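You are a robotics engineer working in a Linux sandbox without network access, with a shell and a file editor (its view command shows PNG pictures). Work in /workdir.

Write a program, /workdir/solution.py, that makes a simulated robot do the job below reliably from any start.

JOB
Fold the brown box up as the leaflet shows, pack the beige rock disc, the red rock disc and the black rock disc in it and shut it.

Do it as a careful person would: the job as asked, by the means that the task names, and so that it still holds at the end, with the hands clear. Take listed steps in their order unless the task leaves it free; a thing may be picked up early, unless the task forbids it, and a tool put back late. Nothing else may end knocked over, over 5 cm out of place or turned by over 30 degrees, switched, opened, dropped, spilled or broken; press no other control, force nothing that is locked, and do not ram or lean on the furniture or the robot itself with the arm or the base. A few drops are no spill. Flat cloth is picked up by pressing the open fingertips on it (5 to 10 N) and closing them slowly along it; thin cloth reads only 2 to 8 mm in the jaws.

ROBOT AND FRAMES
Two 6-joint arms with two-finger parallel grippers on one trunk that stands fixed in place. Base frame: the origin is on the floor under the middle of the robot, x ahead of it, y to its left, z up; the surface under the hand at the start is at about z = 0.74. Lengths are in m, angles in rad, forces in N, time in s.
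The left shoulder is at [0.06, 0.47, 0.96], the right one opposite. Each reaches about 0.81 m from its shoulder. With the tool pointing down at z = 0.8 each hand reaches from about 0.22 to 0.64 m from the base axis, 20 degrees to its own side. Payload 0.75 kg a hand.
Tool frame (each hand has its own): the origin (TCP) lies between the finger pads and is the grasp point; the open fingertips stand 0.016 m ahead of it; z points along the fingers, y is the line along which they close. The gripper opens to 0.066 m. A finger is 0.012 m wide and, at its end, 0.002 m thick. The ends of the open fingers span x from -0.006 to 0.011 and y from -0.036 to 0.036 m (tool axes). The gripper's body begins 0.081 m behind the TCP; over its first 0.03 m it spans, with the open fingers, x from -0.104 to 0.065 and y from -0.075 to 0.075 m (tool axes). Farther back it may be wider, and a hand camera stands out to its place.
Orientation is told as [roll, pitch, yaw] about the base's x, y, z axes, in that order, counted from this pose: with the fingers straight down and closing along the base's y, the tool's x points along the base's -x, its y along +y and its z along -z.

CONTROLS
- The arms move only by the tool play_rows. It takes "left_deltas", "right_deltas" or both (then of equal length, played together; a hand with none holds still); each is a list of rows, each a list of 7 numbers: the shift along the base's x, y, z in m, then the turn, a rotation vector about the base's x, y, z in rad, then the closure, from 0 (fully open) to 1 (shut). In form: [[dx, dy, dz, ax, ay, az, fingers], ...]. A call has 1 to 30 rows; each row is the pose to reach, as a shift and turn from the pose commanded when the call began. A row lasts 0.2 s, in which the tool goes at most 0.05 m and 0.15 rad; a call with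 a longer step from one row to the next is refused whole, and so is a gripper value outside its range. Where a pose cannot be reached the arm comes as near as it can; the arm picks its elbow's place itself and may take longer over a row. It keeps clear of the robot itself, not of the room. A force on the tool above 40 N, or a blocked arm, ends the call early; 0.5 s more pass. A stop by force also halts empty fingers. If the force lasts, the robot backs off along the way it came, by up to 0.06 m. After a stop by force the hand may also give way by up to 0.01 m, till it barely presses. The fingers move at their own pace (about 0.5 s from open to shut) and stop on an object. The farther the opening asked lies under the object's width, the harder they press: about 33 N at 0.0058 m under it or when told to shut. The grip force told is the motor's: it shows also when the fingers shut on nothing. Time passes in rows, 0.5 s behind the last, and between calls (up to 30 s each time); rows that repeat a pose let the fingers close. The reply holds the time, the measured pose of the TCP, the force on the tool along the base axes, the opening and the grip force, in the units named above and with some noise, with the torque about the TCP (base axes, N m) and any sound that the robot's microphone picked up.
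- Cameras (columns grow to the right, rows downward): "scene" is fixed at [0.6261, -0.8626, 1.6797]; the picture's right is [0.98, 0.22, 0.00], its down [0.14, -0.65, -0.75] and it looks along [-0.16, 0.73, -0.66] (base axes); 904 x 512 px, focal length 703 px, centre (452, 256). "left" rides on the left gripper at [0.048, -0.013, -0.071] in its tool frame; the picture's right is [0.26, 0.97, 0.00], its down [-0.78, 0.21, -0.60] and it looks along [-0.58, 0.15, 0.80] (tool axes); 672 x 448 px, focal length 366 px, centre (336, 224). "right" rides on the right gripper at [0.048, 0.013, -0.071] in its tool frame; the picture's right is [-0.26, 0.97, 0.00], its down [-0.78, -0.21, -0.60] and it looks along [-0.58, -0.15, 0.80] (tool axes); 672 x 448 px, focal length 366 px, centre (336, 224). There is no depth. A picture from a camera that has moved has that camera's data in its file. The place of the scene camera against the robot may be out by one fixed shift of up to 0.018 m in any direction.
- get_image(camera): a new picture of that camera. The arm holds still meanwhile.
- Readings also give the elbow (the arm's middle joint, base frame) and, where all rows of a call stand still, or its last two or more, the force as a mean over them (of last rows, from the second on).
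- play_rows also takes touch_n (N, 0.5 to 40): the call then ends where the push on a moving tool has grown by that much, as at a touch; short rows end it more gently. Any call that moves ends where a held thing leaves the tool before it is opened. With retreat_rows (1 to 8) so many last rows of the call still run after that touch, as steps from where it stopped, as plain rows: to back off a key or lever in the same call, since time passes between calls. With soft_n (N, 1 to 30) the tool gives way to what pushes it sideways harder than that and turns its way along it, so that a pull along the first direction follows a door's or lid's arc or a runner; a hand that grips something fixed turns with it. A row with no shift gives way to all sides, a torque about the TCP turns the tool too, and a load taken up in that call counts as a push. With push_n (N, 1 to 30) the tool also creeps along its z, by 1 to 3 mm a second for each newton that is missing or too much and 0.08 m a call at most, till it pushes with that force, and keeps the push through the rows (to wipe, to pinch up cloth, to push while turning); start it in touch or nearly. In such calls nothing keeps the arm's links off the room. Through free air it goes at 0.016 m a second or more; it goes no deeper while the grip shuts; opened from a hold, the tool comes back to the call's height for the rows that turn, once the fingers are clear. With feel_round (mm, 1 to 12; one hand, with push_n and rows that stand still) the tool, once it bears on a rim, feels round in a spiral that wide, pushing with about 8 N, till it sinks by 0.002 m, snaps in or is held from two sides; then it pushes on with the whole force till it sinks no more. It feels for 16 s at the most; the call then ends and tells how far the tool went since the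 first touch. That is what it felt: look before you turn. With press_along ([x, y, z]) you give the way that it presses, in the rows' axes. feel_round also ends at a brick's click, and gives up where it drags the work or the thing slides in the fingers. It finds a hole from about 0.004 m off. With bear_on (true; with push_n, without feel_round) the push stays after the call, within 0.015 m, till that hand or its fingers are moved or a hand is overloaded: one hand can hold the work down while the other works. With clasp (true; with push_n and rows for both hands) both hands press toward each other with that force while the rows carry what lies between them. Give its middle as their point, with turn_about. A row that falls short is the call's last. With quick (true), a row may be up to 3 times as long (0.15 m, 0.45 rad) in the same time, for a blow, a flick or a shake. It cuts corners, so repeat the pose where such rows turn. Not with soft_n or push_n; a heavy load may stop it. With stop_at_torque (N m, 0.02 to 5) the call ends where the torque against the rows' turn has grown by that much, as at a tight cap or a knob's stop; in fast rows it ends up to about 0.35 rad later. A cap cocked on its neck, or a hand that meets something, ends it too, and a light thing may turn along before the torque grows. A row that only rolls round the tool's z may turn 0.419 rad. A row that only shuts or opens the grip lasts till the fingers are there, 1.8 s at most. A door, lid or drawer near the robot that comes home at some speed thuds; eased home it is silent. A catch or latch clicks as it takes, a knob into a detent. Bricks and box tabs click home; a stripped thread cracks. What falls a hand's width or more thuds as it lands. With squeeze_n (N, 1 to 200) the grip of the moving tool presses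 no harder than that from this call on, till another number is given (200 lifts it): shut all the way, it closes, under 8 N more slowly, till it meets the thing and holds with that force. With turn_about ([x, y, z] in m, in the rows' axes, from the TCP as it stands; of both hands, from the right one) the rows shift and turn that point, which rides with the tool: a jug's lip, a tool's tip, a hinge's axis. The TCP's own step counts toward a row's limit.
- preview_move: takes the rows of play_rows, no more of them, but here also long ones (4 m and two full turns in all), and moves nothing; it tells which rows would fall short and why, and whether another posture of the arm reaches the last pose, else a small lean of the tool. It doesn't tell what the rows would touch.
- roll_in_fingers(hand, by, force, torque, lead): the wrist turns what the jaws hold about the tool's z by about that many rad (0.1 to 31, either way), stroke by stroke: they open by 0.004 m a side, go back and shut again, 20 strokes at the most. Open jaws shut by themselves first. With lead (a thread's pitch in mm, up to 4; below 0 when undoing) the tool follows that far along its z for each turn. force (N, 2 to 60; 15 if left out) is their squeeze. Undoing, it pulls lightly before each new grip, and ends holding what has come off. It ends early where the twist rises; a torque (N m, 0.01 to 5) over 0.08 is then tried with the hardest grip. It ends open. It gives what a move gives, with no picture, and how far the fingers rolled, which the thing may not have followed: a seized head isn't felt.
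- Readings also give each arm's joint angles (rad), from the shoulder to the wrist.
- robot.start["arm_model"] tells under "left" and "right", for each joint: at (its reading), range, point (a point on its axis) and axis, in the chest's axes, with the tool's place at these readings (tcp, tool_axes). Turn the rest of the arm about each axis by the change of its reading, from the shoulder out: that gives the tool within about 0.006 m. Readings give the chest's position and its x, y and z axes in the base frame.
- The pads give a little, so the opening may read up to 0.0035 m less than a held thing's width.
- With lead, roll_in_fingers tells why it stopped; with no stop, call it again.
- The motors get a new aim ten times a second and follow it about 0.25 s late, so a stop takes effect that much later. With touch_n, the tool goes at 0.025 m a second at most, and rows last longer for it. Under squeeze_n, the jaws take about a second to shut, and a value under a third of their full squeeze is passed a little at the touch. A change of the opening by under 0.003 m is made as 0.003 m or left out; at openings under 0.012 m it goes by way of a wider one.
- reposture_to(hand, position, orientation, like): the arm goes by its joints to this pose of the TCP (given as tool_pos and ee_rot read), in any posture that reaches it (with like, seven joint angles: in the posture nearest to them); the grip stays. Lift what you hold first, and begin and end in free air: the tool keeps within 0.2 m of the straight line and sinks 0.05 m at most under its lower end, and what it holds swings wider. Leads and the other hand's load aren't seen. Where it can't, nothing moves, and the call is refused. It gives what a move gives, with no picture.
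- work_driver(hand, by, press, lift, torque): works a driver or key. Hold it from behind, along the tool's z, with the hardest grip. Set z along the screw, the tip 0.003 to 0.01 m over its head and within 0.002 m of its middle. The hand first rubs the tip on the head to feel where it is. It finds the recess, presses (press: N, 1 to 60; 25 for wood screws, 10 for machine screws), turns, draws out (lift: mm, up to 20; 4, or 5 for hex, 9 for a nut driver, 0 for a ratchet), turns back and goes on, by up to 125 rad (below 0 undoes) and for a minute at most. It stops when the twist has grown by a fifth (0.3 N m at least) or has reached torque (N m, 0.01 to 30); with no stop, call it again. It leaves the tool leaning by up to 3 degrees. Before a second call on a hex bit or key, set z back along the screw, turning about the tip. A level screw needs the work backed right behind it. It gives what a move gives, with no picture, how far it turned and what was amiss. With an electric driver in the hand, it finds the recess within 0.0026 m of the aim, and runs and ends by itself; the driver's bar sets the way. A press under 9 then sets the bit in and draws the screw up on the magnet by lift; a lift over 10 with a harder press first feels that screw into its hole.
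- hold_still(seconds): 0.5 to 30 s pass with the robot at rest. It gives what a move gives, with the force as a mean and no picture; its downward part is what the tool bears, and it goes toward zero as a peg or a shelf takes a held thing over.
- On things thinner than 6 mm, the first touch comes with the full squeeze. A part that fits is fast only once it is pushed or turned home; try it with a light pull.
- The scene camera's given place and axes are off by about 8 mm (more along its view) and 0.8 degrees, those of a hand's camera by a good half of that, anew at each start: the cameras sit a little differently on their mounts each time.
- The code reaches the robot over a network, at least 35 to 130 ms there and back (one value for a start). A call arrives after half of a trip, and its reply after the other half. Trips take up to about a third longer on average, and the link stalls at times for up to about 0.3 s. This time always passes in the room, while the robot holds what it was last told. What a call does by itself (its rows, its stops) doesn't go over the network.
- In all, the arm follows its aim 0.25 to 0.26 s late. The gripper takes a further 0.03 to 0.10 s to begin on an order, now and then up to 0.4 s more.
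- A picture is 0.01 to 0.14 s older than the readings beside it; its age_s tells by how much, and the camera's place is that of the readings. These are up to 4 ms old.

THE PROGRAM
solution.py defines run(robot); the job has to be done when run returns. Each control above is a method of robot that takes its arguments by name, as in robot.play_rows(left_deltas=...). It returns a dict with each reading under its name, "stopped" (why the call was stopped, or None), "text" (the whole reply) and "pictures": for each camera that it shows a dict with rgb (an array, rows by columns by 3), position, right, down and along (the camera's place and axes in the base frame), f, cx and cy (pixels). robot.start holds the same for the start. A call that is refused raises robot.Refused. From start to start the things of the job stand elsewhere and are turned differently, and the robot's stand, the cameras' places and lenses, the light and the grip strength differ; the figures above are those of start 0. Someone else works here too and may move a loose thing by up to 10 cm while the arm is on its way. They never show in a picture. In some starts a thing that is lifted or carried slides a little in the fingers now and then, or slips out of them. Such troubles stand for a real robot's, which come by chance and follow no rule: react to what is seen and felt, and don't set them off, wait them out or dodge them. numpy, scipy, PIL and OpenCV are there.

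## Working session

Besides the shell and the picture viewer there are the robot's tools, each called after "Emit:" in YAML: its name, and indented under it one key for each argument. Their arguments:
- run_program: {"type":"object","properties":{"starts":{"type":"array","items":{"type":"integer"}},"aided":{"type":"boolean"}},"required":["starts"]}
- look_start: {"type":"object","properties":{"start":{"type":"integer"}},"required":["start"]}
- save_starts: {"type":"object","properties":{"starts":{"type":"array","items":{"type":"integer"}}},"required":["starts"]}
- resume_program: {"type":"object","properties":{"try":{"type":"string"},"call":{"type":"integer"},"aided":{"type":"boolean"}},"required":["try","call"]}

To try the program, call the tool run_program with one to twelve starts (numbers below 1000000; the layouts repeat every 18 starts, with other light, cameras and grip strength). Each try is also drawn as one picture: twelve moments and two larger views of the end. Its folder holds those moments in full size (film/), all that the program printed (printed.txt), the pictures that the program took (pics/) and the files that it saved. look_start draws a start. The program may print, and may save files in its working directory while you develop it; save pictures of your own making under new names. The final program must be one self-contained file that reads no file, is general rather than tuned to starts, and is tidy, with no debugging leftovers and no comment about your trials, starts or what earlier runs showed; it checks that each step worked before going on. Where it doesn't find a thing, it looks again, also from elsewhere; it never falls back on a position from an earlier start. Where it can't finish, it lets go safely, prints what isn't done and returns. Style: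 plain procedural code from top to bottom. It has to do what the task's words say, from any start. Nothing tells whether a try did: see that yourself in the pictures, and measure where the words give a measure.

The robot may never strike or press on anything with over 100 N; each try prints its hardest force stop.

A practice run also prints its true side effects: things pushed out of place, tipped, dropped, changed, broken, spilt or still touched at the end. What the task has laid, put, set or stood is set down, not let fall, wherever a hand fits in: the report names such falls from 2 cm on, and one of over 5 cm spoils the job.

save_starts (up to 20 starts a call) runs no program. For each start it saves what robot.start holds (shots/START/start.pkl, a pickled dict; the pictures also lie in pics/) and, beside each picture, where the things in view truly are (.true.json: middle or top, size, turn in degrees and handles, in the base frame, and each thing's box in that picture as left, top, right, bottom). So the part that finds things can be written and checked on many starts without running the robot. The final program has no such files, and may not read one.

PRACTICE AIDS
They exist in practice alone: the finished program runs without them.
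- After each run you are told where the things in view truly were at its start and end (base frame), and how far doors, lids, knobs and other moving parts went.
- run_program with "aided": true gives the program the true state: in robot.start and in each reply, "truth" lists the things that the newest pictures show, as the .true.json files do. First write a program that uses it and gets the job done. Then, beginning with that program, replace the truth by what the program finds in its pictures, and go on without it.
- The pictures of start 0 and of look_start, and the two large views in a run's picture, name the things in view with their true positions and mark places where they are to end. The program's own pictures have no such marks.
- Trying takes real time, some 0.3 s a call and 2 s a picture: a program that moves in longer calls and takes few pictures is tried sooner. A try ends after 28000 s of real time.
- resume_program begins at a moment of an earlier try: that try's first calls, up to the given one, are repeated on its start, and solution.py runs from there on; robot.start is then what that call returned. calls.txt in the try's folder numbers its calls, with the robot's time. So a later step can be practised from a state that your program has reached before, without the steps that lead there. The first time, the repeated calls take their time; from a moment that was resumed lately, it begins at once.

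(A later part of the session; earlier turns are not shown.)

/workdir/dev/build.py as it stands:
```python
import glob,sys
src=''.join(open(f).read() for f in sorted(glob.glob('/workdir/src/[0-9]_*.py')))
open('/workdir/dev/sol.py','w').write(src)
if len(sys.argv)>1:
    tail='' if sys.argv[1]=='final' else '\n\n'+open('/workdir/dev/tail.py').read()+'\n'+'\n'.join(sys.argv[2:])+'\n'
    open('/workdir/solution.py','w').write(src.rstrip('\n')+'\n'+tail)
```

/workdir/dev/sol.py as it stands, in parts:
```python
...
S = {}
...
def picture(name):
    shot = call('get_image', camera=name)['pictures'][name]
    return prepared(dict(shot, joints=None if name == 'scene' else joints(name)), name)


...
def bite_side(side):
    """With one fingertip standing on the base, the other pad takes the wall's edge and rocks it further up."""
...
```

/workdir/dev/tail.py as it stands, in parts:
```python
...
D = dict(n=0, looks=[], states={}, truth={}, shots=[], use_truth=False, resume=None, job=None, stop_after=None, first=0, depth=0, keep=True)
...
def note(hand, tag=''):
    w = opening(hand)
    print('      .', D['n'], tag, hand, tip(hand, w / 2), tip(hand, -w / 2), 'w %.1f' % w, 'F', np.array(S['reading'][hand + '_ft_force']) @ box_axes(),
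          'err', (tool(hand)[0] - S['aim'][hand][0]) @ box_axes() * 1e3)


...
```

```bash
cd /workdir; cut -c1-200 runs/082_start0/printed.txt | head -75; echo; cut -c1-200 runs/082_start9/printed.txt | head -110
```

```text
6 t=8 survey()
calibrated {'left': array([ 0.6, -0.2,  0.3, -1. ,  0.1, -0.8]), 'right': array([-0.6,  0.4, -0.2,  1.2,  1.7,  1. ])} [314.7 174.6 -44.8] [-2.7 -0.  -0.1]
38 t=66 fold_sides()
    40 look moved [-0.2 -0.4 -0. ] err [-2.9 -0.3 -0.1]  cpu 1.5
40 t=66 bite_side('left',)
    51 look moved [ 6.5 -4.8  0.6] err [-3.   0.4 -0.1]  cpu 0.7
51 t=89 bite_side('left',)
    61 look moved [ 8.8 -6.5  1. ] err [-3.   1.  -0.2]  cpu 1.4
61 t=106 bite_side('left',)
    71 look moved [ 5.6 -6.1  0.3] err [-2.8  0.1 -0.2] left 24 cpu 0.7
71 t=124 bite_side('left',)
    81 look moved [ 13.4 -10.6   1. ] err [-3.2 -0.5 -0.1] left 38 cpu 0.7
81 t=142 bite_side('left',)
    93 look moved [ 5.5 -4.8 -0.2] err [-2.7 -0.7 -0.3] left 76 cpu 1.5
94 t=170 carry([0.38, 0.175, -30.002],)
      grip left 1.8 [ 0.1  0.5 -1.1]
    101 look moved [ 0.1 -1.6 -0.2] err [-2.7 -0.6 -0.2]  cpu 1.2
103 t=190 hold('right', (15, -125), 115, 48, 50, 12)
106 t=198 bite_side('right',)
    117 look moved [-5.7  1.2  1.8] err [-2.6 -1.4 -0.1] right 19 cpu 1.5
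117 t=217 bite_side('right',)
    125 look moved [-2.4  0.3  0.7] err [-2.5 -1.5 -0.2] right 30 cpu 0.7
125 t=234 bite_side('right',)
    136 look moved [ 0.1 -0.2  0.1] err [-2.4 -1.9 -0.1] right 45 cpu 0.7
136 t=252 bite_side('right',)
    147 look moved [-1.6  1.   0.4] err [-2.4 -1.2 -0.1] right 71 cpu 0.7
147 t=274 crease_side('left', 15)
154 t=302 overlook('left', [0.371, 0.176, 0.74], np.float64(0.25455557050184924))
    157 look moved [-0.4 -0.2 -0.2] err [-2.9 -1.3 -0.2] left 91, left front ear -24, left back ear -25 cpu 2.4
157 t=305 crease_side('right', 15)
    166 look moved [0.4 0.5 0.1] err [-2.5 -1.  -0.2] right 91, right front ear -22, right back ear -23 cpu 1.2
166 t=329 fold_ears()
166 t=329 roll_ear('left', 'back')
      grip left 2.1 [-2.9  1.1 -2.1]
    178 look moved [-0.4  0.   0. ] err [-2.9 -0.7 -0.4] left back ear 84(-3), left 87 cpu 1.2
178 t=358 tuck_ear('left', 'back', 168)
    185 look moved [ 1.3 -0.7 -0.1] err [-2.6 -0.7 -0.3] left back ear 93 cpu 0.7
185 t=372 roll_ear('right', 'back')
      grip left 2.1 [ 1.   0.6 -0.5]
    197 look moved [ 1.  -0.2 -0.3] err [-2.3 -0.5 -0.1] right back ear 85, right 87 cpu 1.2
197 t=395 roll_ear('left', 'front')
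      grip left 2.1 [-0.5  0.6 -1.7]
    209 look moved [-1.2  0.7  0.4] err [-2.9 -0.2 -0.3] left front ear 84 cpu 1.2
209 t=423 roll_ear('right', 'front')
      grip left 2.1 [-0.7  1.5 -2.8]
    221 look moved [ 1.7  0.3 -0.9] err [-2.8 -0.1 -0.5] right front ear 79, right 83 cpu 1.2
221 t=451 tuck_ear('right', 'front', 164)
    229 look moved [-3.7  2.1  1.1] err [-2.8 -0.2 -0.3] right 86, right front ear 88 cpu 0.7
230 t=469 fold_front()
230 t=469 raise_front()
231 t=469 carry([0.325, 0.06, -26.002],)
      grip left 1.8 [0.3 1.1 0.3]
    237 look moved [1.  1.  0.5] err [-3.  -0.  -0.3]  cpu 0.5
    247 look moved [-1.2  4.  -0.3] err [-3.8  3.4 -0.4] inner 1(+18), front 2, left 92 cpu 1.2
247 t=496 hold('left', (-10, 24), -80, 25, 34, 14)
    257 look moved [ 1.3 -3.2  0.1] err [-3.  -0.2 -0.4] left back ear 90, left 90, front 30 cpu 1.5
257 t=526 roll_front()
      >> 259 play_rows stopped in row 30 (right hand): the held thing left the tool; the commanded pose is now the measured one []
Trouble while folding the front wall: the inner wall did not come down
262 t=552 withdraw()
    275 look moved [1.1 1.  0.3] err [-2.9 -0.4 -0.3]  cpu 2.0
275 t=570 fold_front()
275 t=570 raise_front()
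276 t=570 carry([0.327, 0.063, -25.36],)
      grip left 1.8 [ 0.4 -0.4 -0.7]
    282 look moved [ 0.5 -0.2  0. ] err [-2.7 -0.   0.1] inner 107(-108), top 70(-70), front 90(-34), right front ear 90(-3), right 91, left front ear 90(-5) cpu 0.5
291 t=597 overlook('left', [0.336, 0.081, 0.74], np.float64(0.2830248297284491))
    294 look moved [1.  0.9 0.6] err [-2.7 -0.3 -0.1] front 89(-33), top 70(-70), inner 105(-76), left front ear 90(-6) cpu 5.9 [0.84, 0.83, 0.84, 0.87, 0.86, 0.86]
294 t=602 hold('left', (-10, 24), -80, 25, 34, 14)
    303 look moved [0.3 0.5 0. ] err [-2.4  0.1 -0. ] inner 105(-75), front 89(-34), top 70(-70) cpu 0.7
303 t=632 roll_front()
Trouble while folding the front wall: the inner wall did not come down
308 t=656 withdraw()
    317 look moved [5.9 7.4 1.7] err [-3.1 -1.3 -0.2]  cpu 1.7
317 t=671 fold_front()

6 t=9 survey()
calibrated {'left': array([ 0. , -0.3,  0.7,  0.1,  0.3, -0.7]), 'right': array([ 0.3,  0.1, -0.4, -0.5,  0.9, -1. ])} [289.7  91.5 -36. ] [-4.1  0.1  0. ]
38 t=63 fold_sides()
    40 look moved [-0.3  0.5 -0.1] err [-4.5  0.8 -0.1]  cpu 0.7
40 t=63 bite_side('right',)
    51 look moved [-5.8  4.4  0. ] err [-4.4  0.4 -0. ]  cpu 0.7
51 t=90 bite_side('right',)
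    61 look moved [-3.7  3.3 -0.2] err [-4.3  0.5 -0.1]  cpu 0.7
61 t=109 bite_side('right',)
    72 look moved [-4.1  4.9  0.1] err [-4.3  0.5 -0.1]  cpu 0.7
72 t=128 bite_side('right',)
    81 look moved [-4.6  5.  -0.1] err [-4.2  0.6  0. ]  cpu 1.4
81 t=145 bite_side('right',)
    91 look moved [-3.9  2.8  0.3] err [-4.3  0.4  0. ]  cpu 0.7
91 t=164 bite_side('right',)
    101 look moved [-4.6  4.8 -0.6] err [-4.3  0.6 -0.1] right 2 cpu 0.7
101 t=183 bite_side('right',)
    112 look moved [-5.7  4.5  0.8] err [-4.2  0.5 -0. ] right 17(-3) cpu 0.7
112 t=202 bite_side('right',)
    122 look moved [-9.7  7.5  0.5] err [-4.3  0.2  0.2] right 25(-4) cpu 0.7
122 t=220 bite_side('right',)
    133 look moved [-13.9  10.9  -0.8] err [-4.4  0.2  0.1] right 32(-4) cpu 0.7
Trouble while folding the sides: the right side does not come up
133 t=240 withdraw()
    140 look moved [ 0.   0.1 -0. ] err [-4.5  0.1  0. ]  cpu 0.4
140 t=252 fold_sides()
    142 look moved [ 0.2 -0.4  0.1] err [-4.3 -0.2  0.1]  cpu 1.4
142 t=252 bite_side('right',)
    151 look moved [-13.5  10.4  -0.3] err [-2.7 -2.3  0.3] right 36 cpu 0.6
151 t=274 bite_side('right',)
    161 look moved [-18.4  17.   -2. ] err [-4.5  0.5  0. ] right 41 cpu 0.7
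161 t=300 bite_side('right',)
    172 look moved [-8.3  6.7 -0.7] err [-4.1 -0.5  0.1] right 74 cpu 0.7
173 t=323 carry([0.38, 0.175, -30.002],)
      grip left 1.8 [-1.7 -0.8 -0.3]
    181 look moved [-2.6 -1.7 -0.1] err [-4.4  0.1  0.1]  cpu 0.4
183 t=353 hold('right', (15, -125), 115, 48, 50, 12)
187 t=363 bite_side('left',)
    198 look moved [ 0.3 -0.8 -0.2] err [-4.8 -0.  -0.1] left 23 cpu 0.7
198 t=385 bite_side('left',)
    208 look moved [ 0.8 -1.  -0.3] err [-4.7 -0.2  0.2] left 27 cpu 0.7
208 t=403 bite_side('left',)
    219 look moved [ 0.1 -0.2 -0.1] err [-4.6 -0.5  0.1] left 45 cpu 0.7
219 t=422 bite_side('left',)
    228 look moved [ 2.7 -2.8 -1.1] err [-4.6 -0.3  0.1] left 75 cpu 0.8
228 t=444 crease_side('left', 15)
    237 look moved [ 0.3 -0.   0. ] err [-4.3 -0.3  0.1] left 89, left front ear -17, left back ear -18 cpu 1.3
237 t=468 crease_side('right', 15)
    244 look moved [ 0.3 -0.1 -0. ] err [-4.  -0.4  0.1] right 93, right front ear -34, right back ear -34 cpu 1.2
244 t=491 fold_ears()
244 t=491 roll_ear('left', 'back')
      grip left 2.2 [-1.9  0.6 -2.6]
    256 look moved [-0.1  0.2 -0. ] err [-4.1 -0.3  0.1] left back ear 84 cpu 1.2
256 t=520 roll_ear('right', 'back')
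      grip left 2.3 [ 0.2  0.2 -1.6]
    267 look moved [0.  0.1 0.2] err [-4.  -0.   0.1] right back ear 84, right 87 cpu 1.2
267 t=546 tuck_ear('right', 'back', 168)
    273 look moved [-2.2  0.3  0.5] err [-4.1  0.   0.1] right back ear 92 cpu 0.6
273 t=560 roll_ear('left', 'front')
      grip left 2.2 [-1.8 -0.3 -2. ]
    284 look moved [-0.3  0.3  0. ] err [-4.2  0.3  0.1] left front ear 84, left 86 cpu 1.2
284 t=583 tuck_ear('left', 'front', 164)
    291 look moved [ 0.3 -0.3 -0. ] err [-4.1  0.1  0.1] left front ear 92 cpu 0.7
291 t=598 roll_ear('right', 'front')
      grip left 2.2 [-1.   0.2 -4.3]
    302 look moved [ 2.8  1.5 -1.4] err [-4.  -0.1 -0.2] right front ear 78, right 84 cpu 1.2
302 t=626 tuck_ear('right', 'front', 164)
    308 look moved [-3.4  3.1  1.4] err [-4.   0.6  0.1] right front ear 88, back 2 cpu 0.6
309 t=642 fold_front()
309 t=642 raise_front()
310 t=642 carry([0.325, 0.06, -26.002],)
      grip left 1.8 [-1.  -0.2  0.7]
    316 look moved [2.7 0.  0.2] err [-3.7 -0.2  0. ] back -0 cpu 0.4
    324 look moved [-3.9  4.9 -0.1] err [-5.8  3.5 -0.3] front 2, left 90 cpu 0.4
324 t=668 hold('left', (-10, 24), -80, 25, 34, 14)
    331 look moved [ 2.3 -3.9  0.3] err [-3.9 -0.1  0.2] front 29 cpu 0.6
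331 t=687 roll_front()
      >> 333 play_rows stopped in row 30 (right hand): the held thing left the tool; the commanded pose is now the measured one []
336 t=713 click_front()
      >> 337 play_rows None ['heard: click, click']
    344 look moved [1.4 1.1 0.3] err [-3.3  0.7  0.2] top 82, inner 97, front 89, right front ear 90(-3), right 91(-3) cpu 0.4
350 t=738 fold_back()
351 t=738 take_front()
      grip right 8.5 [1.4 1.5 2.8]
355 t=745 raise_lid()
      grip left 1.8 [-0.3 -1.3 -1.8]
    375 look moved [1.6 0.9 0.8] err [-3.7  0.2  0.3] inner 86(+10), top 95(-11), left wing 68, back 43, left back ear 87(-3) cpu 11.3 [0.89, 0.89, 0.14]
375 t=796 tuck_wing('left', 168)
      >> 378 play_rows stopped in row 20 (left hand): the held thing left the tool; the commanded pose is now the measured one []
    381 look moved [ 4.9 -0.5 -3. ] err [-3.4 -0.1 -0. ] inner 86(+9), top 95(-11), left wing 91, back 38, lid 28 cpu 0.6
    384 look moved [-0.1  0.3 -0.1] err [-3.2  0.4  0.1] top 94(-11), inner 86(+9) cpu 0.4
384 t=825 fold_lid()
388 t=831 carry([0.315, 0.095, -26.002],)
      grip left 1.8 [ 0.  -0.3  0.7]
    397 look moved [ 1.2 -2.  -0.6] err [-3.1 -0.  -0.1] top 94(-11), inner 86(+9) cpu 0.4
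399 t=852 hold('right', (30, 4), 112, 31, 64, 20)
404 t=861 take_wing('right',)
      grip left 2.0 [-1.   0.2 -1.6]
    416 look moved [-0.  -1.2  0.2] err [-3.2 -0.   0.3] inner 86(+9), top 94(-11), back 41, right wing 60 cpu 1.1
416 t=886 tuck_wing('right', 168)
    424 look moved [-1.  -0.6  0.4] err [-3.2  0.2  0.4] inner 84(+10), top 95(-12), back 39, right wing 90 cpu 0.6
424 t=903 roll_flap(130,)
      grip left 1.8 [-1.4  0.6 -2.5]
    431 look moved [-0.4 -0.3 -0.1] err [-3.6 -0.1  0.4] inner 84(+10), top 95(-12), flap 62, back 19, lid 22 cpu 1.2
433 t=927 pack()
      spot beige scene (array([ 615.7, -179.1,  744. ]), array([ 389. , -110.1,    4. ]), array([-3.3,  0.9]))
434 t=927 pack_disc('beige', [0.616, -0.179, 0.744])
      spot beige right (array([ 617., -178.,  744.]), array([ 389.6, -108.6,    4. ]), array([-2.,  2.]))
      grip right 40.5 [ 0.7 -1.1 -1.3]
    442 look moved [-0.   0.2 -0.1] err [-3.6  0.3  0.1] top 95(-12) cpu 0.4
```

View /workdir/runs/082_start9/film.png

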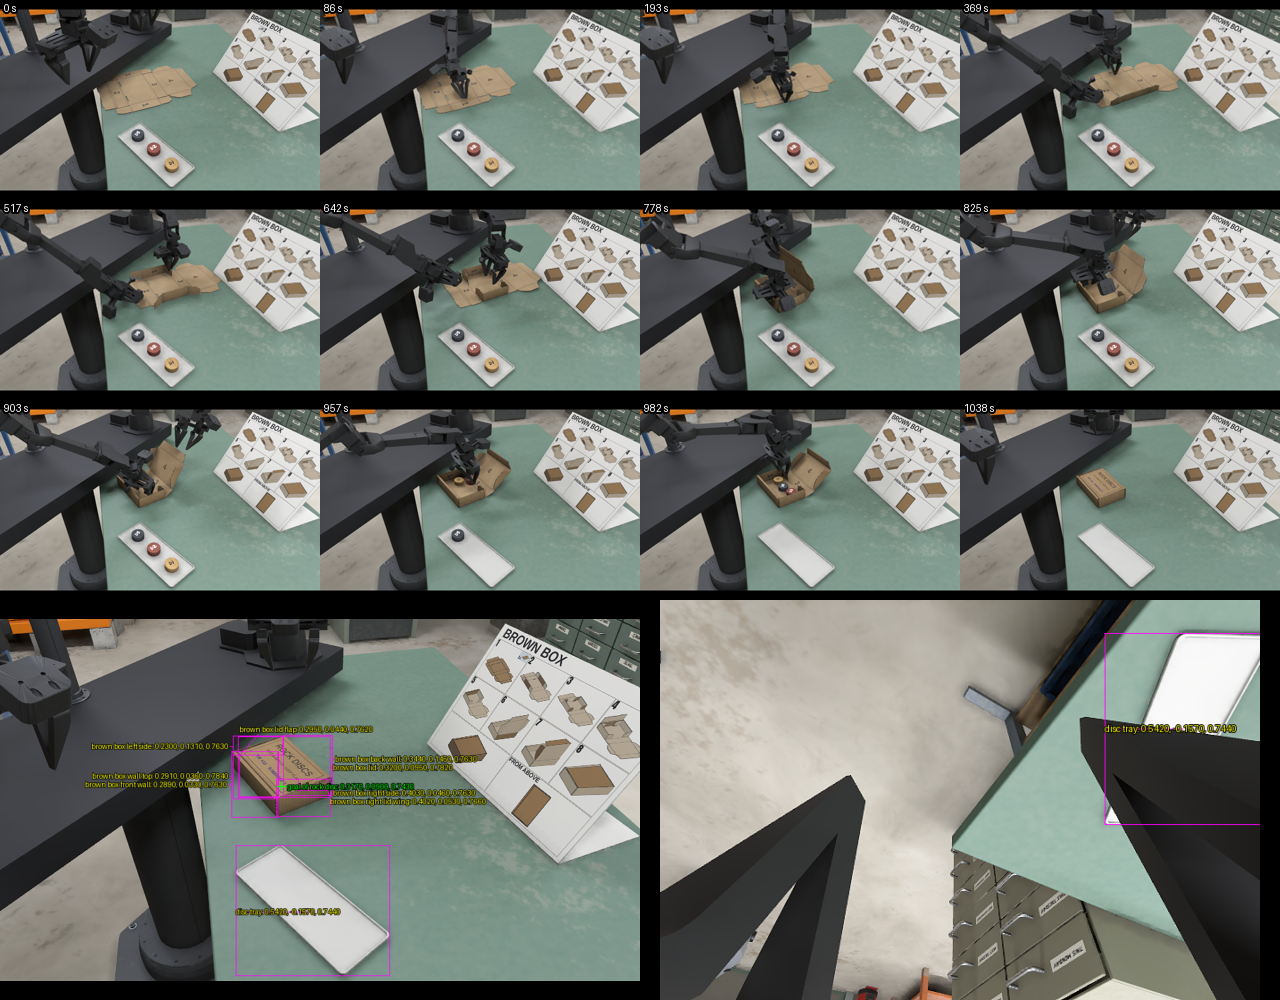

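```bash
cd /workdir && cat > dev/x1.py <<'E'
D['resume']=('082_start9',40)
_drive=drive
def drive(paths,squeeze=None):
    _drive(paths,squeeze)
    if D.get('verbose'):
        for h in paths: note(h,'%s ff %.1f'%(traceback.extract_stack()[-2].name,S['reading'][h+'_finger_force']))
        if D.get('snap') and traceback.extract_stack()[-2].name=='bite_side': picture('left')
def job():
    D['verbose']=D['snap']=True
    for k in range(2): bite_side('right')
D['job']=job
E
python3 dev/build.py dev "$(cat dev/x1.py)"
```

```text
(no output)
```

Emit:
resume_program:
  try: "082_start9"
  call: 40
  aided: true

```text
start 9: the program ran to its end; ended at 108 s after 27 calls; force stops 0; side effects: none; picture: runs/083_start9/film.png
truly, at the start (base frame, m): brown box middle [0.294, 0.091, 0.741], turned -36.0 degrees; rock disc middle [0.619, -0.18, 0.753], turned 59.0 degrees; brown box inside top [0.295, 0.093, 0.743], turned -36.0 degrees; rock disc middle [0.542, -0.157, 0.753], turned 74.0 degrees; rock disc middle [0.465, -0.135, 0.753], turned 89.0 degrees; brown box back wall middle [0.343, 0.159, 0.741], turned to -0.0 degrees (shut 90.0, open 0.0); brown box lid middle [0.389, 0.222, 0.741], turned to -0.0 degrees (shut 90.0, open 0.0); brown box right back ear middle [0.438, 0.089, 0.741], turned to 0.0 degrees (shut 90.0, open 0.0); brown box right side middle [0.389, 0.022, 0.741], turned to 0.0 degrees (shut 90.0, open 0.0); brown box left back ear middle [0.247, 0.228, 0.741], turned to 0.0 degrees (shut 90.0, open 0.0); brown box left side middle [0.198, 0.161, 0.741], turned to 0.0 degrees (shut 90.0, open 0.0); brown box front wall middle [0.245, 0.024, 0.741], turned to -0.0 degrees (shut 90.0, open 0.0); brown box right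 lid wing middle [0.477, 0.16, 0.741], turned to 0.0 degrees (shut 90.0, open 0.0); brown box left lid wing middle [0.303, 0.287, 0.741], turned to 0.0 degrees (shut 90.0, open 0.0); brown box wall top middle [0.23, 0.004, 0.741], turned to -0.0 degrees (shut 90.0, open 0.0); brown box right front ear middle [0.339, -0.047, 0.741], turned to -0.0 degrees (shut 90.0, open 0.0)
truly, at the end (base frame, m): brown box middle [0.284, 0.099, 0.742], turned -36.0 degrees; rock disc middle [0.619, -0.18, 0.753], turned 59.0 degrees; brown box inside top [0.285, 0.101, 0.743], turned -36.0 degrees; rock disc middle [0.542, -0.157, 0.753], turned 74.0 degrees; rock disc middle [0.465, -0.135, 0.753], turned 89.0 degrees; brown box right side middle [0.379, 0.03, 0.748], turned to 18.3 degrees (shut 90.0, open 0.0); brown box right front ear middle [0.328, -0.039, 0.748], turned to 0.0 degrees (shut 90.0, open 0.0); brown box right back ear middle [0.428, 0.097, 0.748], turned to 0.0 degrees (shut 90.0, open 0.0); brown box front wall middle [0.235, 0.032, 0.742], turned to 0.0 degrees (shut 90.0, open 0.0); brown box back wall middle [0.334, 0.166, 0.742], turned to -0.0 degrees (shut 90.0, open 0.0); brown box wall top middle [0.221, 0.012, 0.742], turned to -0.0 degrees (shut 90.0, open 0.0); brown box right lid wing middle [0.468, 0.168, 0.742], turned to 0.0 degrees (shut 90.0, open 0.0); brown box inner wall middle [0.206, -0.008, 0.742], turned to -0.0 degrees (shut 90.0, open 0.0); brown box lid middle [0.38, 0.229, 0.741], turned to 0.0 degrees (shut 90.0, open 0.0); brown box left side middle [0.189, 0.169, 0.742], turned to 0.0 degrees (shut 90.0, open 0.0); brown box left front ear middle [0.139, 0.1, 0.742], turned to 0.0 degrees (shut 90.0, open 0.0)
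truly, parts that move: brown box back wall turns from 90 (shut) to 0 (open) degrees: -0 at the start, -0 to -0 on the way, -0 at the end; brown box lid turns from 90 (shut) to 0 (open) degrees: -0 at the start, -0 to -0 on the way, 0 at the end; brown box right back ear turns from 90 (shut) to 0 (open) degrees: 0 at the start, 0 to 0 on the way, 0 at the end; brown box right side turns from 90 (shut) to 0 (open) degrees: 0 at the start, 0 to 18.3 on the way, 18.3 at the end; brown box left back ear turns from 90 (shut) to 0 (open) degrees: 0 at the start, 0 to 0 on the way, 0 at the end; brown box left side turns from 90 (shut) to 0 (open) degrees: 0 at the start, 0 to 0 on the way, 0 at the end; brown box front wall turns from 90 (shut) to 0 (open) degrees: -0 at the start, -0 to -0 on the way, 0 at the end; brown box right lid wing turns from 90 (shut) to 0 (open) degrees: 0 at the start, 0 to 0 on the way, 0 at the end
40 t=63 bite_side('right',)
      . 41 travel ff 0.2 left [143.7  -1.5   9.3] [77.7 -1.3 13. ] w 66.1 F [ 1.  -0.2  2.7] err [-1.  -1.4  3.4]
      . 42 trim ff 0.1 left [146.1   1.9   3.4] [80.1  1.8  6.4] w 66.1 F [ 2.3 -0.3  1.5] err [ 1.3  1.9 -2.8]
      . 43 trim ff 0.2 left [145.1   1.6   3.3] [79.1  1.6  6.6] w 66.1 F [ 0.6 -0.5 -3.2] err [ 0.4  1.6 -2.8]
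      . 44 trim ff 0.0 left [144.6   0.7   3.3] [78.6  0.6  6.7] w 66.1 F [ 2.5 -1.  -3. ] err [-0.2  0.7 -2.8]
      . 45 press ff 0.1 left [146.   -0.3  -1.9] [80.9 -0.3  1. ] w 65.2 F [-2.5  1.1 26.3] err [ 1.6 -0.3 -1.3]
      . 46 bite_side ff 8.4 left [139.9  -0.5  -1. ] [81.3 -0.5  1.5] w 58.7 F [ 7.5 -2.3 10.5] err [ 1.2 -0.5 -0.7]
      . 48 bite_side ff 0.0 left [119.2   0.7  31.5] [80.5  0.3  3.3] w 47.9 F [ 5.5 -1.7  7.9] err [-1.3  0.5 -2.6]
      . 50 bite_side ff 0.0 left [141.2   0.   21.3] [77.8  0.2  2.5] w 66.1 F [-8.1  2.4  8. ] err [-1.8  0.1 -0.7]
      . 52 lift ff 0.1 left [142.6  -0.8  77.7] [79.2 -0.7 59.1] w 66.1 F [ 0.5  0.3 -3.4] err [-0.3 -0.7 -4.2]
    54 look moved [-3.5  3.  -0. ] err [-4.1  0.4 -0.2] right 5 cpu 0.7
54 t=89 bite_side('right',)
      . 55 travel ff 0.1 left [145.6  -0.4  11.7] [79.6 -0.4 15. ] w 66.1 F [ 0.2 -0.6  2.9] err [ 0.8 -0.5  2.4]
      . 56 trim ff 0.0 left [143.7   0.5   6.1] [77.6  0.4  9.6] w 66.1 F [ 0.8 -1.5  1. ] err [-1.1  0.5 -3.1]
      . 57 trim ff 0.0 left [144.9   0.    8.6] [78.9  0.  12.1] w 66.1 F [-8.6  2.5  1.6] err [ 0.1  0.1 -0.6]
      . 58 press ff 0.2 left [147.    0.   -1.3] [80.9  0.   1.3] w 66.1 F [-1.1 -0.5 25.4] err [ 2.   0.1 -0.8]
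      . 59 bite_side ff 8.5 left [138.9   0.1  -0.9] [81.3  0.2  1.6] w 57.6 F [ 3.  -1.6 13.1] err [ 0.7  0.2 -0.5]
      . 61 bite_side ff 0.0 left [117.9   2.1  31. ] [79.   1.7  2.7] w 48.1 F [ 4.  -1.6 10.4] err [-2.4  1.9 -2.9]
      . 63 bite_side ff 0.0 left [141.7   0.7  21.2] [78.4  0.7  2.2] w 66.1 F [-8.5  3.8  9.3] err [-1.1  0.7 -1.1]
      . 65 lift ff 0.1 left [142.3   0.   76.4] [79.   0.1 57.3] w 66.1 F [ 0.4 -0.7 -2.8] err [-0.5  0.1 -5.9]
    67 look moved [-5.8  4.9 -0.1] err [-4.3  0.7  0.1] right 18(-3) cpu 0.6
END calls 67 t 107.4
```

```bash
cd /workdir && ls runs/083_start9/pics/*.png | tr '\n' ' '; cat > dev/sheet.py <<'E'
import sys,glob,cv2,numpy as np
run=glob.glob('/workdir/runs/%s*'%sys.argv[1])[0]; cam=sys.argv[2]; cols=int(sys.argv[3]); box=eval(sys.argv[4]); k=float(sys.argv[5]); sel=eval(sys.argv[6]) if len(sys.argv)>6 else slice(None)
T=[]
for f in sorted(glob.glob(run+'/pics/*_%s.png'%cam))[sel]:
    im=cv2.imread(f)[box[1]:box[3],box[0]:box[2]]; im=cv2.resize(im,None,fx=k,fy=k,interpolation=cv2.INTER_CUBIC); cv2.putText(im,f.split('/')[-1][:3],(3,15),0,0.5,(0,255,255)); T.append(im)
T+=[T[0]*0]*(-len(T)%cols)
cv2.imwrite('/workdir/v.png',np.vstack([np.hstack(T[i:i+cols]) for i in range(0,len(T),cols)]))
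E
python3 dev/sheet.py 083 left 4 "(130,20,600,320)" 0.8
```

```text
runs/083_start9/pics/051_left.png runs/083_start9/pics/060_left.png runs/083_start9/pics/062_left.png runs/083_start9/pics/065_left.png runs/083_start9/pics/067_scene.png runs/083_start9/pics/068_left.png runs/083_start9/pics/075_left.png runs/083_start9/pics/078_left.png runs/083_start9/pics/080_left.png runs/083_start9/pics/082_scene.png runs/083_start9/pics/083_left.png 
```

View /workdir/v.png

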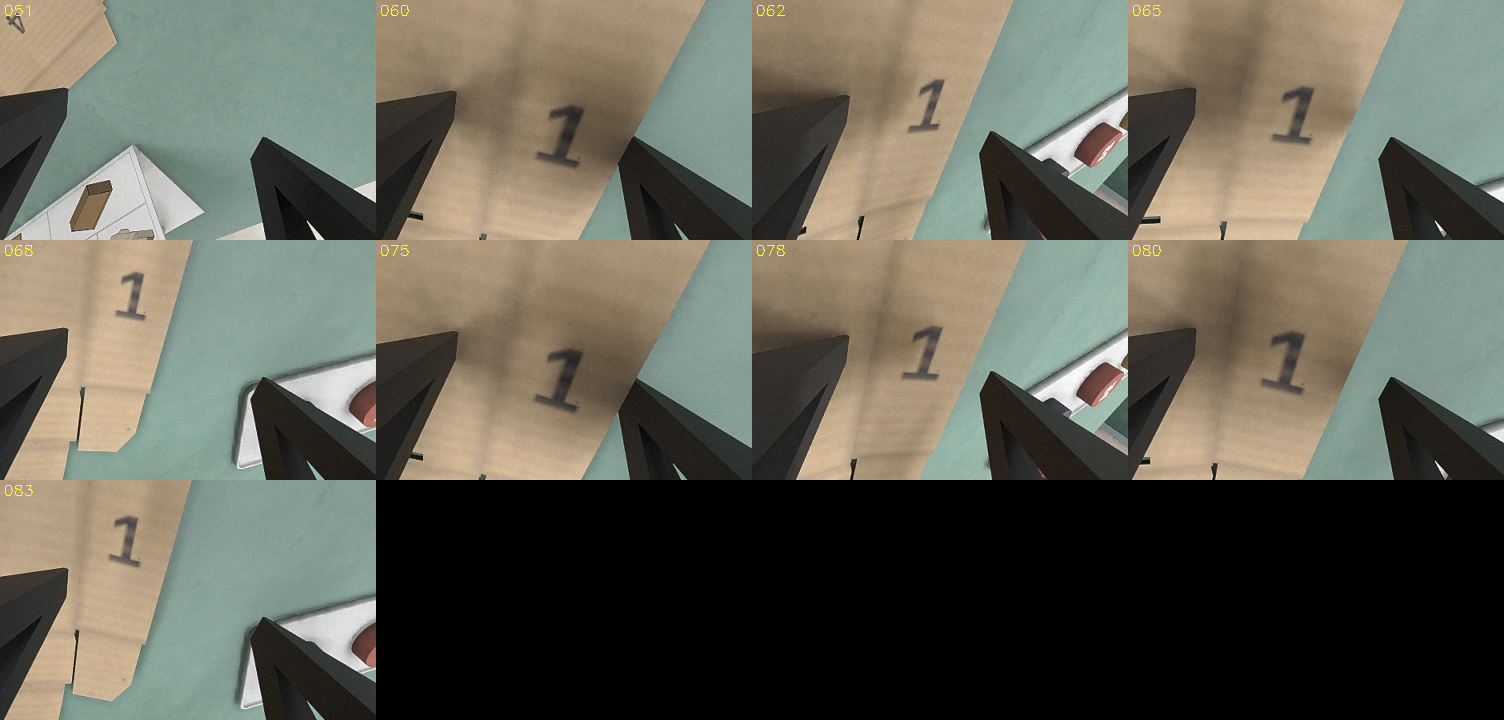

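```bash
cd /workdir && wc -l src/*.py && cat src/0_head.py src/1_arm.py src/2_box.py
```

```text
   91 src/0_head.py
  110 src/1_arm.py
   82 src/2_box.py
  253 src/3_sight.py
  169 src/4_look.py
  177 src/5_move.py
  492 src/6_fold.py
  206 src/7_pack.py
 1580 total
"""Folds the brown mailer box, packs the three rock discs into it and shuts it.

Places on the box are told in its own frame, in mm and degrees: the origin lies on the table under the middle of
the base, X runs to the right side wall and Y toward the lid. A hinge reads 0 when flat and 90 when folded.
Card springs back by about two fifths, so every hinge is bent well past the angle at which it has to stay.
Poses in the base frame are pairs of a position (m) and a rotation matrix.
"""
import re

import cv2
import numpy as np
from scipy.optimize import least_squares
from scipy.spatial.transform import Rotation

HANDS = ('left', 'right')
OTHER = {'left': 'right', 'right': 'left'}
SIDE = {'left': 1, 'right': -1}
UP = np.array([0., 0., 1.])
TABLE = 0.74
S = {}


class Trouble(Exception):
    """A step did not go as planned."""


# ---------------------------------------------------------------- small geometry

def sin(degrees):
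    return np.sin(np.radians(degrees))


def cos(degrees):
    return np.cos(np.radians(degrees))


def unit(v):
    return np.asarray(v, float) / np.linalg.norm(v)


def turn(axis, angle):
    """Rotation by angle (rad) about a unit axis."""
    K = np.array([[0, -axis[2], axis[1]], [axis[2], 0, -axis[0]], [-axis[1], axis[0], 0]])
    return np.eye(3) + np.sin(angle) * K + (1 - np.cos(angle)) * K @ K


def from_rotvec(w):
    return Rotation.from_rotvec(w).as_matrix()


def to_rotvec(R):
    return Rotation.from_matrix(R).as_rotvec()


def axes(z, y):
    """Tool axes with the fingers along z that close along y."""
    z = unit(z)
    y = unit(np.asarray(y, float) - z * np.dot(y, z))
    return np.c_[np.cross(y, z), y, z]


def heading(azimuth):
    return np.array([cos(azimuth), sin(azimuth), 0])


def lean(azimuth, tilt):
    """Direction of fingers that point down, with their tips swung out toward the azimuth."""
    return heading(azimuth) * sin(tilt) - UP * cos(tilt)


def blend(keys, steps):
    """Straight runs through the key rows, in which no column changes by more than its step."""
    keys = np.array(keys, float)
    rows = [keys[0]]
    for a, b in zip(keys[:-1], keys[1:]):
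        n = max(1, int(np.ceil((abs(b - a) / steps).max() - 1e-9)))
        rows += [a + (b - a) * k / n for k in range(1, n + 1)]
    return rows


def between(a, b, step, swing=0.09, least=1):
    """Poses on the straight way from a (left out) to b."""
    d, w = b[0] - a[0], to_rotvec(b[1] @ a[1].T)
    n = int(max(least, np.ceil(np.linalg.norm(d) / step), np.ceil(np.linalg.norm(w) / swing)))
    return [(a[0] + d * k / n, from_rotvec(w * k / n) @ a[1]) for k in range(1, n + 1)]


def shifted(pose, by):
    return pose[0] + by, pose[1]


# ---------------------------------------------------------------- the arms

DOWN = np.diag([-1., 1., -1.])
TOOL_AT_ZERO = np.array([[0, 0, 1.], [0, 1, 0], [-1, 0, 0]])
JOINT_ZERO = np.array([0, 0, np.pi / 2, 0, 0, 0])
JOINT_RANGE = np.array([[-3.05, 3.05], [-1.815, 1.2217], [0.035, 3.106], [-3.05, 3.05], [-1.8326, 2.199], [-3.05, 3.05]])
JOINT_POINTS = np.array([[0.06, 0.47, 0.912], [0.06, 0.47, 0.96], [0.1196, 0.47, 1.26], [0.3196, 0.47, 1.26],
                         [0.4195, 0.47, 1.26], [0.5242, 0.47, 1.26], [0.6193, 0.47, 1.26]])
FRICTION = np.array([2, 13.5, 5.5, 2.5, 2.5, 2]) * 1e-3     # rad by which each joint trails its command
GIVE = np.array([0, 3, 1.8, 12, 6, 70]) * 1e-3              # rad of sag for each N m of the arm's weight
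STIFFNESS = np.array([57, 265, 227, 50, 55, 25.])           # N m / rad
TIP = np.array([0.003, 0, 0.016])
OPEN = 66.
PARK = {'left': (np.array([0.33, 0.38, 1.05]), DOWN), 'right': (np.array([0.33, -0.38, 1.05]), DOWN)}

# The hand as corner points and as balls (x, y, distance behind the fingertips[, radius]).
HULL = np.array([(a * (0.008 + 0.022 * k), b * (0.021 + 0.029 * k), 0.095 * k)
                 for k in np.linspace(0, 1, 9) for a in (1, -1) for b in (1, -1)]
                + [(x, y, d) for d in (0.092, 0.116) for x in (0.018, -0.018) for y in np.linspace(-0.072, 0.072, 5)]
                + [(-0.103, y, d) for y in (-0.024, 0.024) for d in (0.124, 0.15)]
                + [(0.054, y, d) for y in (-0.02, 0.02) for d in (0.094, 0.12)])
BALLS = np.array([(0, b * y, d, r) for b in (1, -1) for y, d, r in ((0.033, 0.003, 0.004), (0.036, 0.03, 0.013))]
                 + [(x, y, 0.062, 0.015) for y in (0.04, -0.04) for x in (-0.013, 0.013)]
                 + [(x, y, 0.11, 0.018) for x in (-0.012, 0.012) for y in (-0.06, -0.02, 0.02, 0.06)]
                 + [(-0.085, 0, 0.135, 0.036), (-0.05, 0, 0.15, 0.025), (0.05, 0, 0.1, 0.022), (0, 0, 0.15, 0.036),
                    (0, 0, 0.18, 0.04), (0, 0, 0.216, 0.045)])


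def forward(hand, q):
    """TCP position and axes, and a point on and the direction of each joint's axis."""
    s = SIDE[hand]
    home = JOINT_POINTS * [1, s, 1]
    R, t, points, directions = np.eye(3), np.zeros(3), [], []
    for point, axis, angle in zip(home, ([0, 0, -s], [0, 1, 0], [0, 1, 0], [-s, 0, 0], [0, 1, 0], [-s, 0, 0]),
                                  q - JOINT_ZERO):
        points.append(R @ point + t)
        directions.append(R @ axis)
        Q = turn(directions[-1], angle)
        R, t = Q @ R, Q @ (t - points[-1]) + points[-1]
    return R @ home[6] + t, R @ TOOL_AT_ZERO, np.array(points), np.array(directions)


def inverse(hand, pose):
    """Joint angles for a TCP pose, and the least reserve to a limit (below 0: out of reach)."""
    s = SIDE[hand]
    upper, fore, offset = 0.30586, 0.2999, np.arctan2(0.0596, 0.3)
    wrist = pose[0] - 0.1998 * pose[1][:, 2] - JOINT_POINTS[1] * [1, s, 1]
    azimuth, span = np.arctan2(wrist[1], wrist[0]), np.linalg.norm(wrist)
    d = np.clip(span, 0.05, upper + fore - 1e-4)
    shoulder = (np.pi / 2 - np.arctan2(wrist[2], np.hypot(*wrist[:2])) - offset
                - np.arccos((upper ** 2 + d ** 2 - fore ** 2) / (2 * upper * d)))
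    elbow = np.pi + offset - np.arccos((upper ** 2 + fore ** 2 - d ** 2) / (2 * upper * fore))
    M = (turn(UP, azimuth) @ turn([0, 1, 0], shoulder + elbow - np.pi / 2)).T @ pose[1] @ TOOL_AT_ZERO.T
    q = np.array([-s * azimuth, shoulder, elbow, -s * np.arctan2(M[1, 0], -M[2, 0]),
                  np.arccos(np.clip(M[0, 0], -1, 1)), -s * np.arctan2(M[0, 1], M[0, 2])])
    return q, min((q - JOINT_RANGE[:, 0]).min(), (JOINT_RANGE[:, 1] - q).min(), (upper + fore - span) * 10)


def sag(hand, q):
    """How far the arm's weight bends each joint."""
    _, R, P, A = forward(hand, q)
    masses = ((1, 0.79, 0.3 * P[1] + 0.7 * P[2]), (2, 0.32, 0.45 * P[2] + 0.55 * P[3]), (3, 0.41, (P[3] + P[4]) / 2),
              (4, 0.115, P[4] + 0.047 * R[:, 2]), (5, 0.6, P[4] + 0.11 * R[:, 2] - 0.01 * R[:, 0]))
    torque = np.zeros(6)
    for j, mass, centre in masses:
        torque[:j + 1] += (np.cross(centre - P[:j + 1], -9.81 * mass * UP) * A[:j + 1]).sum(1)
    return torque * GIVE


def joints(hand):
    return np.array(S['reading'][hand + '_joint angles'])[[0, 1, 3, 4, 5, 6]]


def tool(hand):
    """Where the hand truly is."""
    return forward(hand, joints(hand) + S['calibration'][hand][:6])[:2]


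def opening(hand):
    return S['reading'][hand + '_grip_width'] * 1e3


def on_hand(pose, points):
    return pose[0] + np.c_[points[:, :2], TIP[2] - points[:, 2]] @ pose[1].T


def arm_balls(hand, pose):
    P = forward(hand, inverse(hand, pose)[0])[2]
    forearm = P[4] + (P[2] - P[4]) * np.array([[0.25], [0.5], [0.75], [1]])
    return np.vstack([on_hand(pose, BALLS), forearm]), np.r_[BALLS[:, 3], [0.04] * 4]


def gap(hand, pose, other_pose):
    """Free space between the two arms."""
    (a, ra), (b, rb) = arm_balls(hand, pose), arm_balls(OTHER[hand], other_pose)
    return (np.linalg.norm(a[:, None] - b, axis=2) - ra[:, None] - rb).min()


def reserves(hand, pose):
    """Distance of a pose from the joint limits, the stretched wrist and the robot's own deck; 1 is plenty."""
    q, limit = inverse(hand, pose)
    P = on_hand(pose, HULL)
    off_deck = np.maximum(np.maximum(0.780 - P[:, 2], P[:, 2] - 0.837), 0)
    return limit / 0.06, (q[4] - 0.12) / 0.15, (2.7 - abs(q[3])) / 0.3, (P[:, 0] + 5 * off_deck - 0.1786).min() / 0.012


def room(hand, pose):
    return min(*reserves(hand, pose), 0.3 + gap(hand, pose, S['aim'][OTHER[hand]]) / 0.025)


# ---------------------------------------------------------------- the box

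CARD = 2.6
HALF = CARD / 2
RIM = 45.8


def make_panels():
    """For each panel of the flat blank: its parent, a point on its hinge, the hinge's axis and its outline."""
    def mirrored(half):
        return half + [(-x, y) for x, y in half[::-1]]

    panels = {
        'base': (None, (0, 0), (1, 0), mirrored([(96.5, -61.5), (96.5, 61.5)])),
        'front': ('base', (0, -61.5), (-1, 0), mirrored([(97.8, -104.7), (97.8, -64), (96.5, -61.5)])),
        'top': ('front', (0, -104.7), (-1, 0), mirrored([(94.5, -111.4), (94.5, -104.7)])),
        'inner': ('top', (0, -111.4), (-1, 0),
                  mirrored([(36.5, -153), (37.5, -155.6), (69, -155.6), (70, -152.9), (92.3, -152.9), (94.5, -111.4)])),
        'back': ('base', (0, 61.5), (1, 0), mirrored([(96.5, 61.5), (96.5, 104.7)])),
        'lid': ('back', (0, 104.7), (1, 0), mirrored([(92.6, 104.7), (92.6, 218.1)])),
        'flap': ('lid', (0, 218), (1, 0), mirrored([(86.8, 218.1), (75.6, 252.5)]))}
    for side, s in (('right', 1), ('left', -1)):
        for name, parent, point, axis, outline in (
                (side, 'base', (s * 96.5, 0), (0, -s), [(96.5, -58.3), (139.8, -58.3), (139.8, 58.3), (96.5, 58.3)]),
                (side + ' front ear', side, (0, -58.3), (-1, 0),
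                 [(99.6, -114), (128, -114), (138, -94.5), (138, -58.3), (99.6, -58.3)]),
                (side + ' back ear', side, (0, 58.3), (1, 0),
                 [(99.4, 58.3), (138, 58.3), (138, 89), (127.7, 108.7), (99.4, 108.7)]),
                (side + ' wing', 'lid', (s * 92, 0), (0, -s),
                 [(92.6, 110.9), (99, 112.2), (106, 117), (113, 124.5), (120, 135), (126.9, 148.8), (126.9, 197.7),
                  (92.6, 211.4)])):
            panels[name] = (parent, point, axis, [(s * x, y) for x, y in outline][::s])
    return {name: (parent, np.r_[point, 0.], np.r_[axis, 0.], np.array(outline, float))
            for name, (parent, point, axis, outline) in panels.items()}


PANELS = make_panels()
NAMES = list(PANELS)
HINGES = NAMES[1:]
SLOTS = [np.array([(s * x, y) for x, y in ((35, -57.2), (35, -52.8), (71.5, -52.8), (71.5, -57.2))][::s]) for s in (1, -1)]


def folded(folds):
    """Each panel's rotation and shift from the flat blank to the box frame."""
    frames = {'base': (np.eye(3), UP * HALF)}
    for name, (parent, point, axis, _) in PANELS.items():
        if parent:
            (R, t), Q = frames[parent], turn(axis, np.radians(folds.get(name, 0)))
            frames[name] = (R @ Q, t + R @ (point - Q @ point))
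    return frames


def box_axes(place=None):
    return turn(UP, (S['place'] if place is None else place)[2])


def from_box(points, place=None):
    place = S['place'] if place is None else place
    return np.asarray(points, float) @ box_axes(place).T * 1e-3 + [place[0], place[1], TABLE]


def to_box(points):
    return (points - from_box([0, 0, 0])) @ box_axes() * 1e3


def at(point, R, finger=0.):
    """Hand pose with a fingertip, so far along the tool's y, on a point of the box frame; R in the box's axes."""
    R = box_axes() @ R
    return from_box(point) - R @ (TIP + [0, finger * 1e-3, 0]), R


def on_panel(name, folds, point, z, y):
    """Like at(), with the point and the tool's axes told on the flat blank and carried along with a panel."""
    R, t = folded(folds)[name]
    return at(R @ point + t, axes(R @ z, R @ y))


def tip(hand, finger=0.):
    p, R = tool(hand)
    return to_box(p + R @ (TIP + [0, finger * 1e-3, 0]))
```

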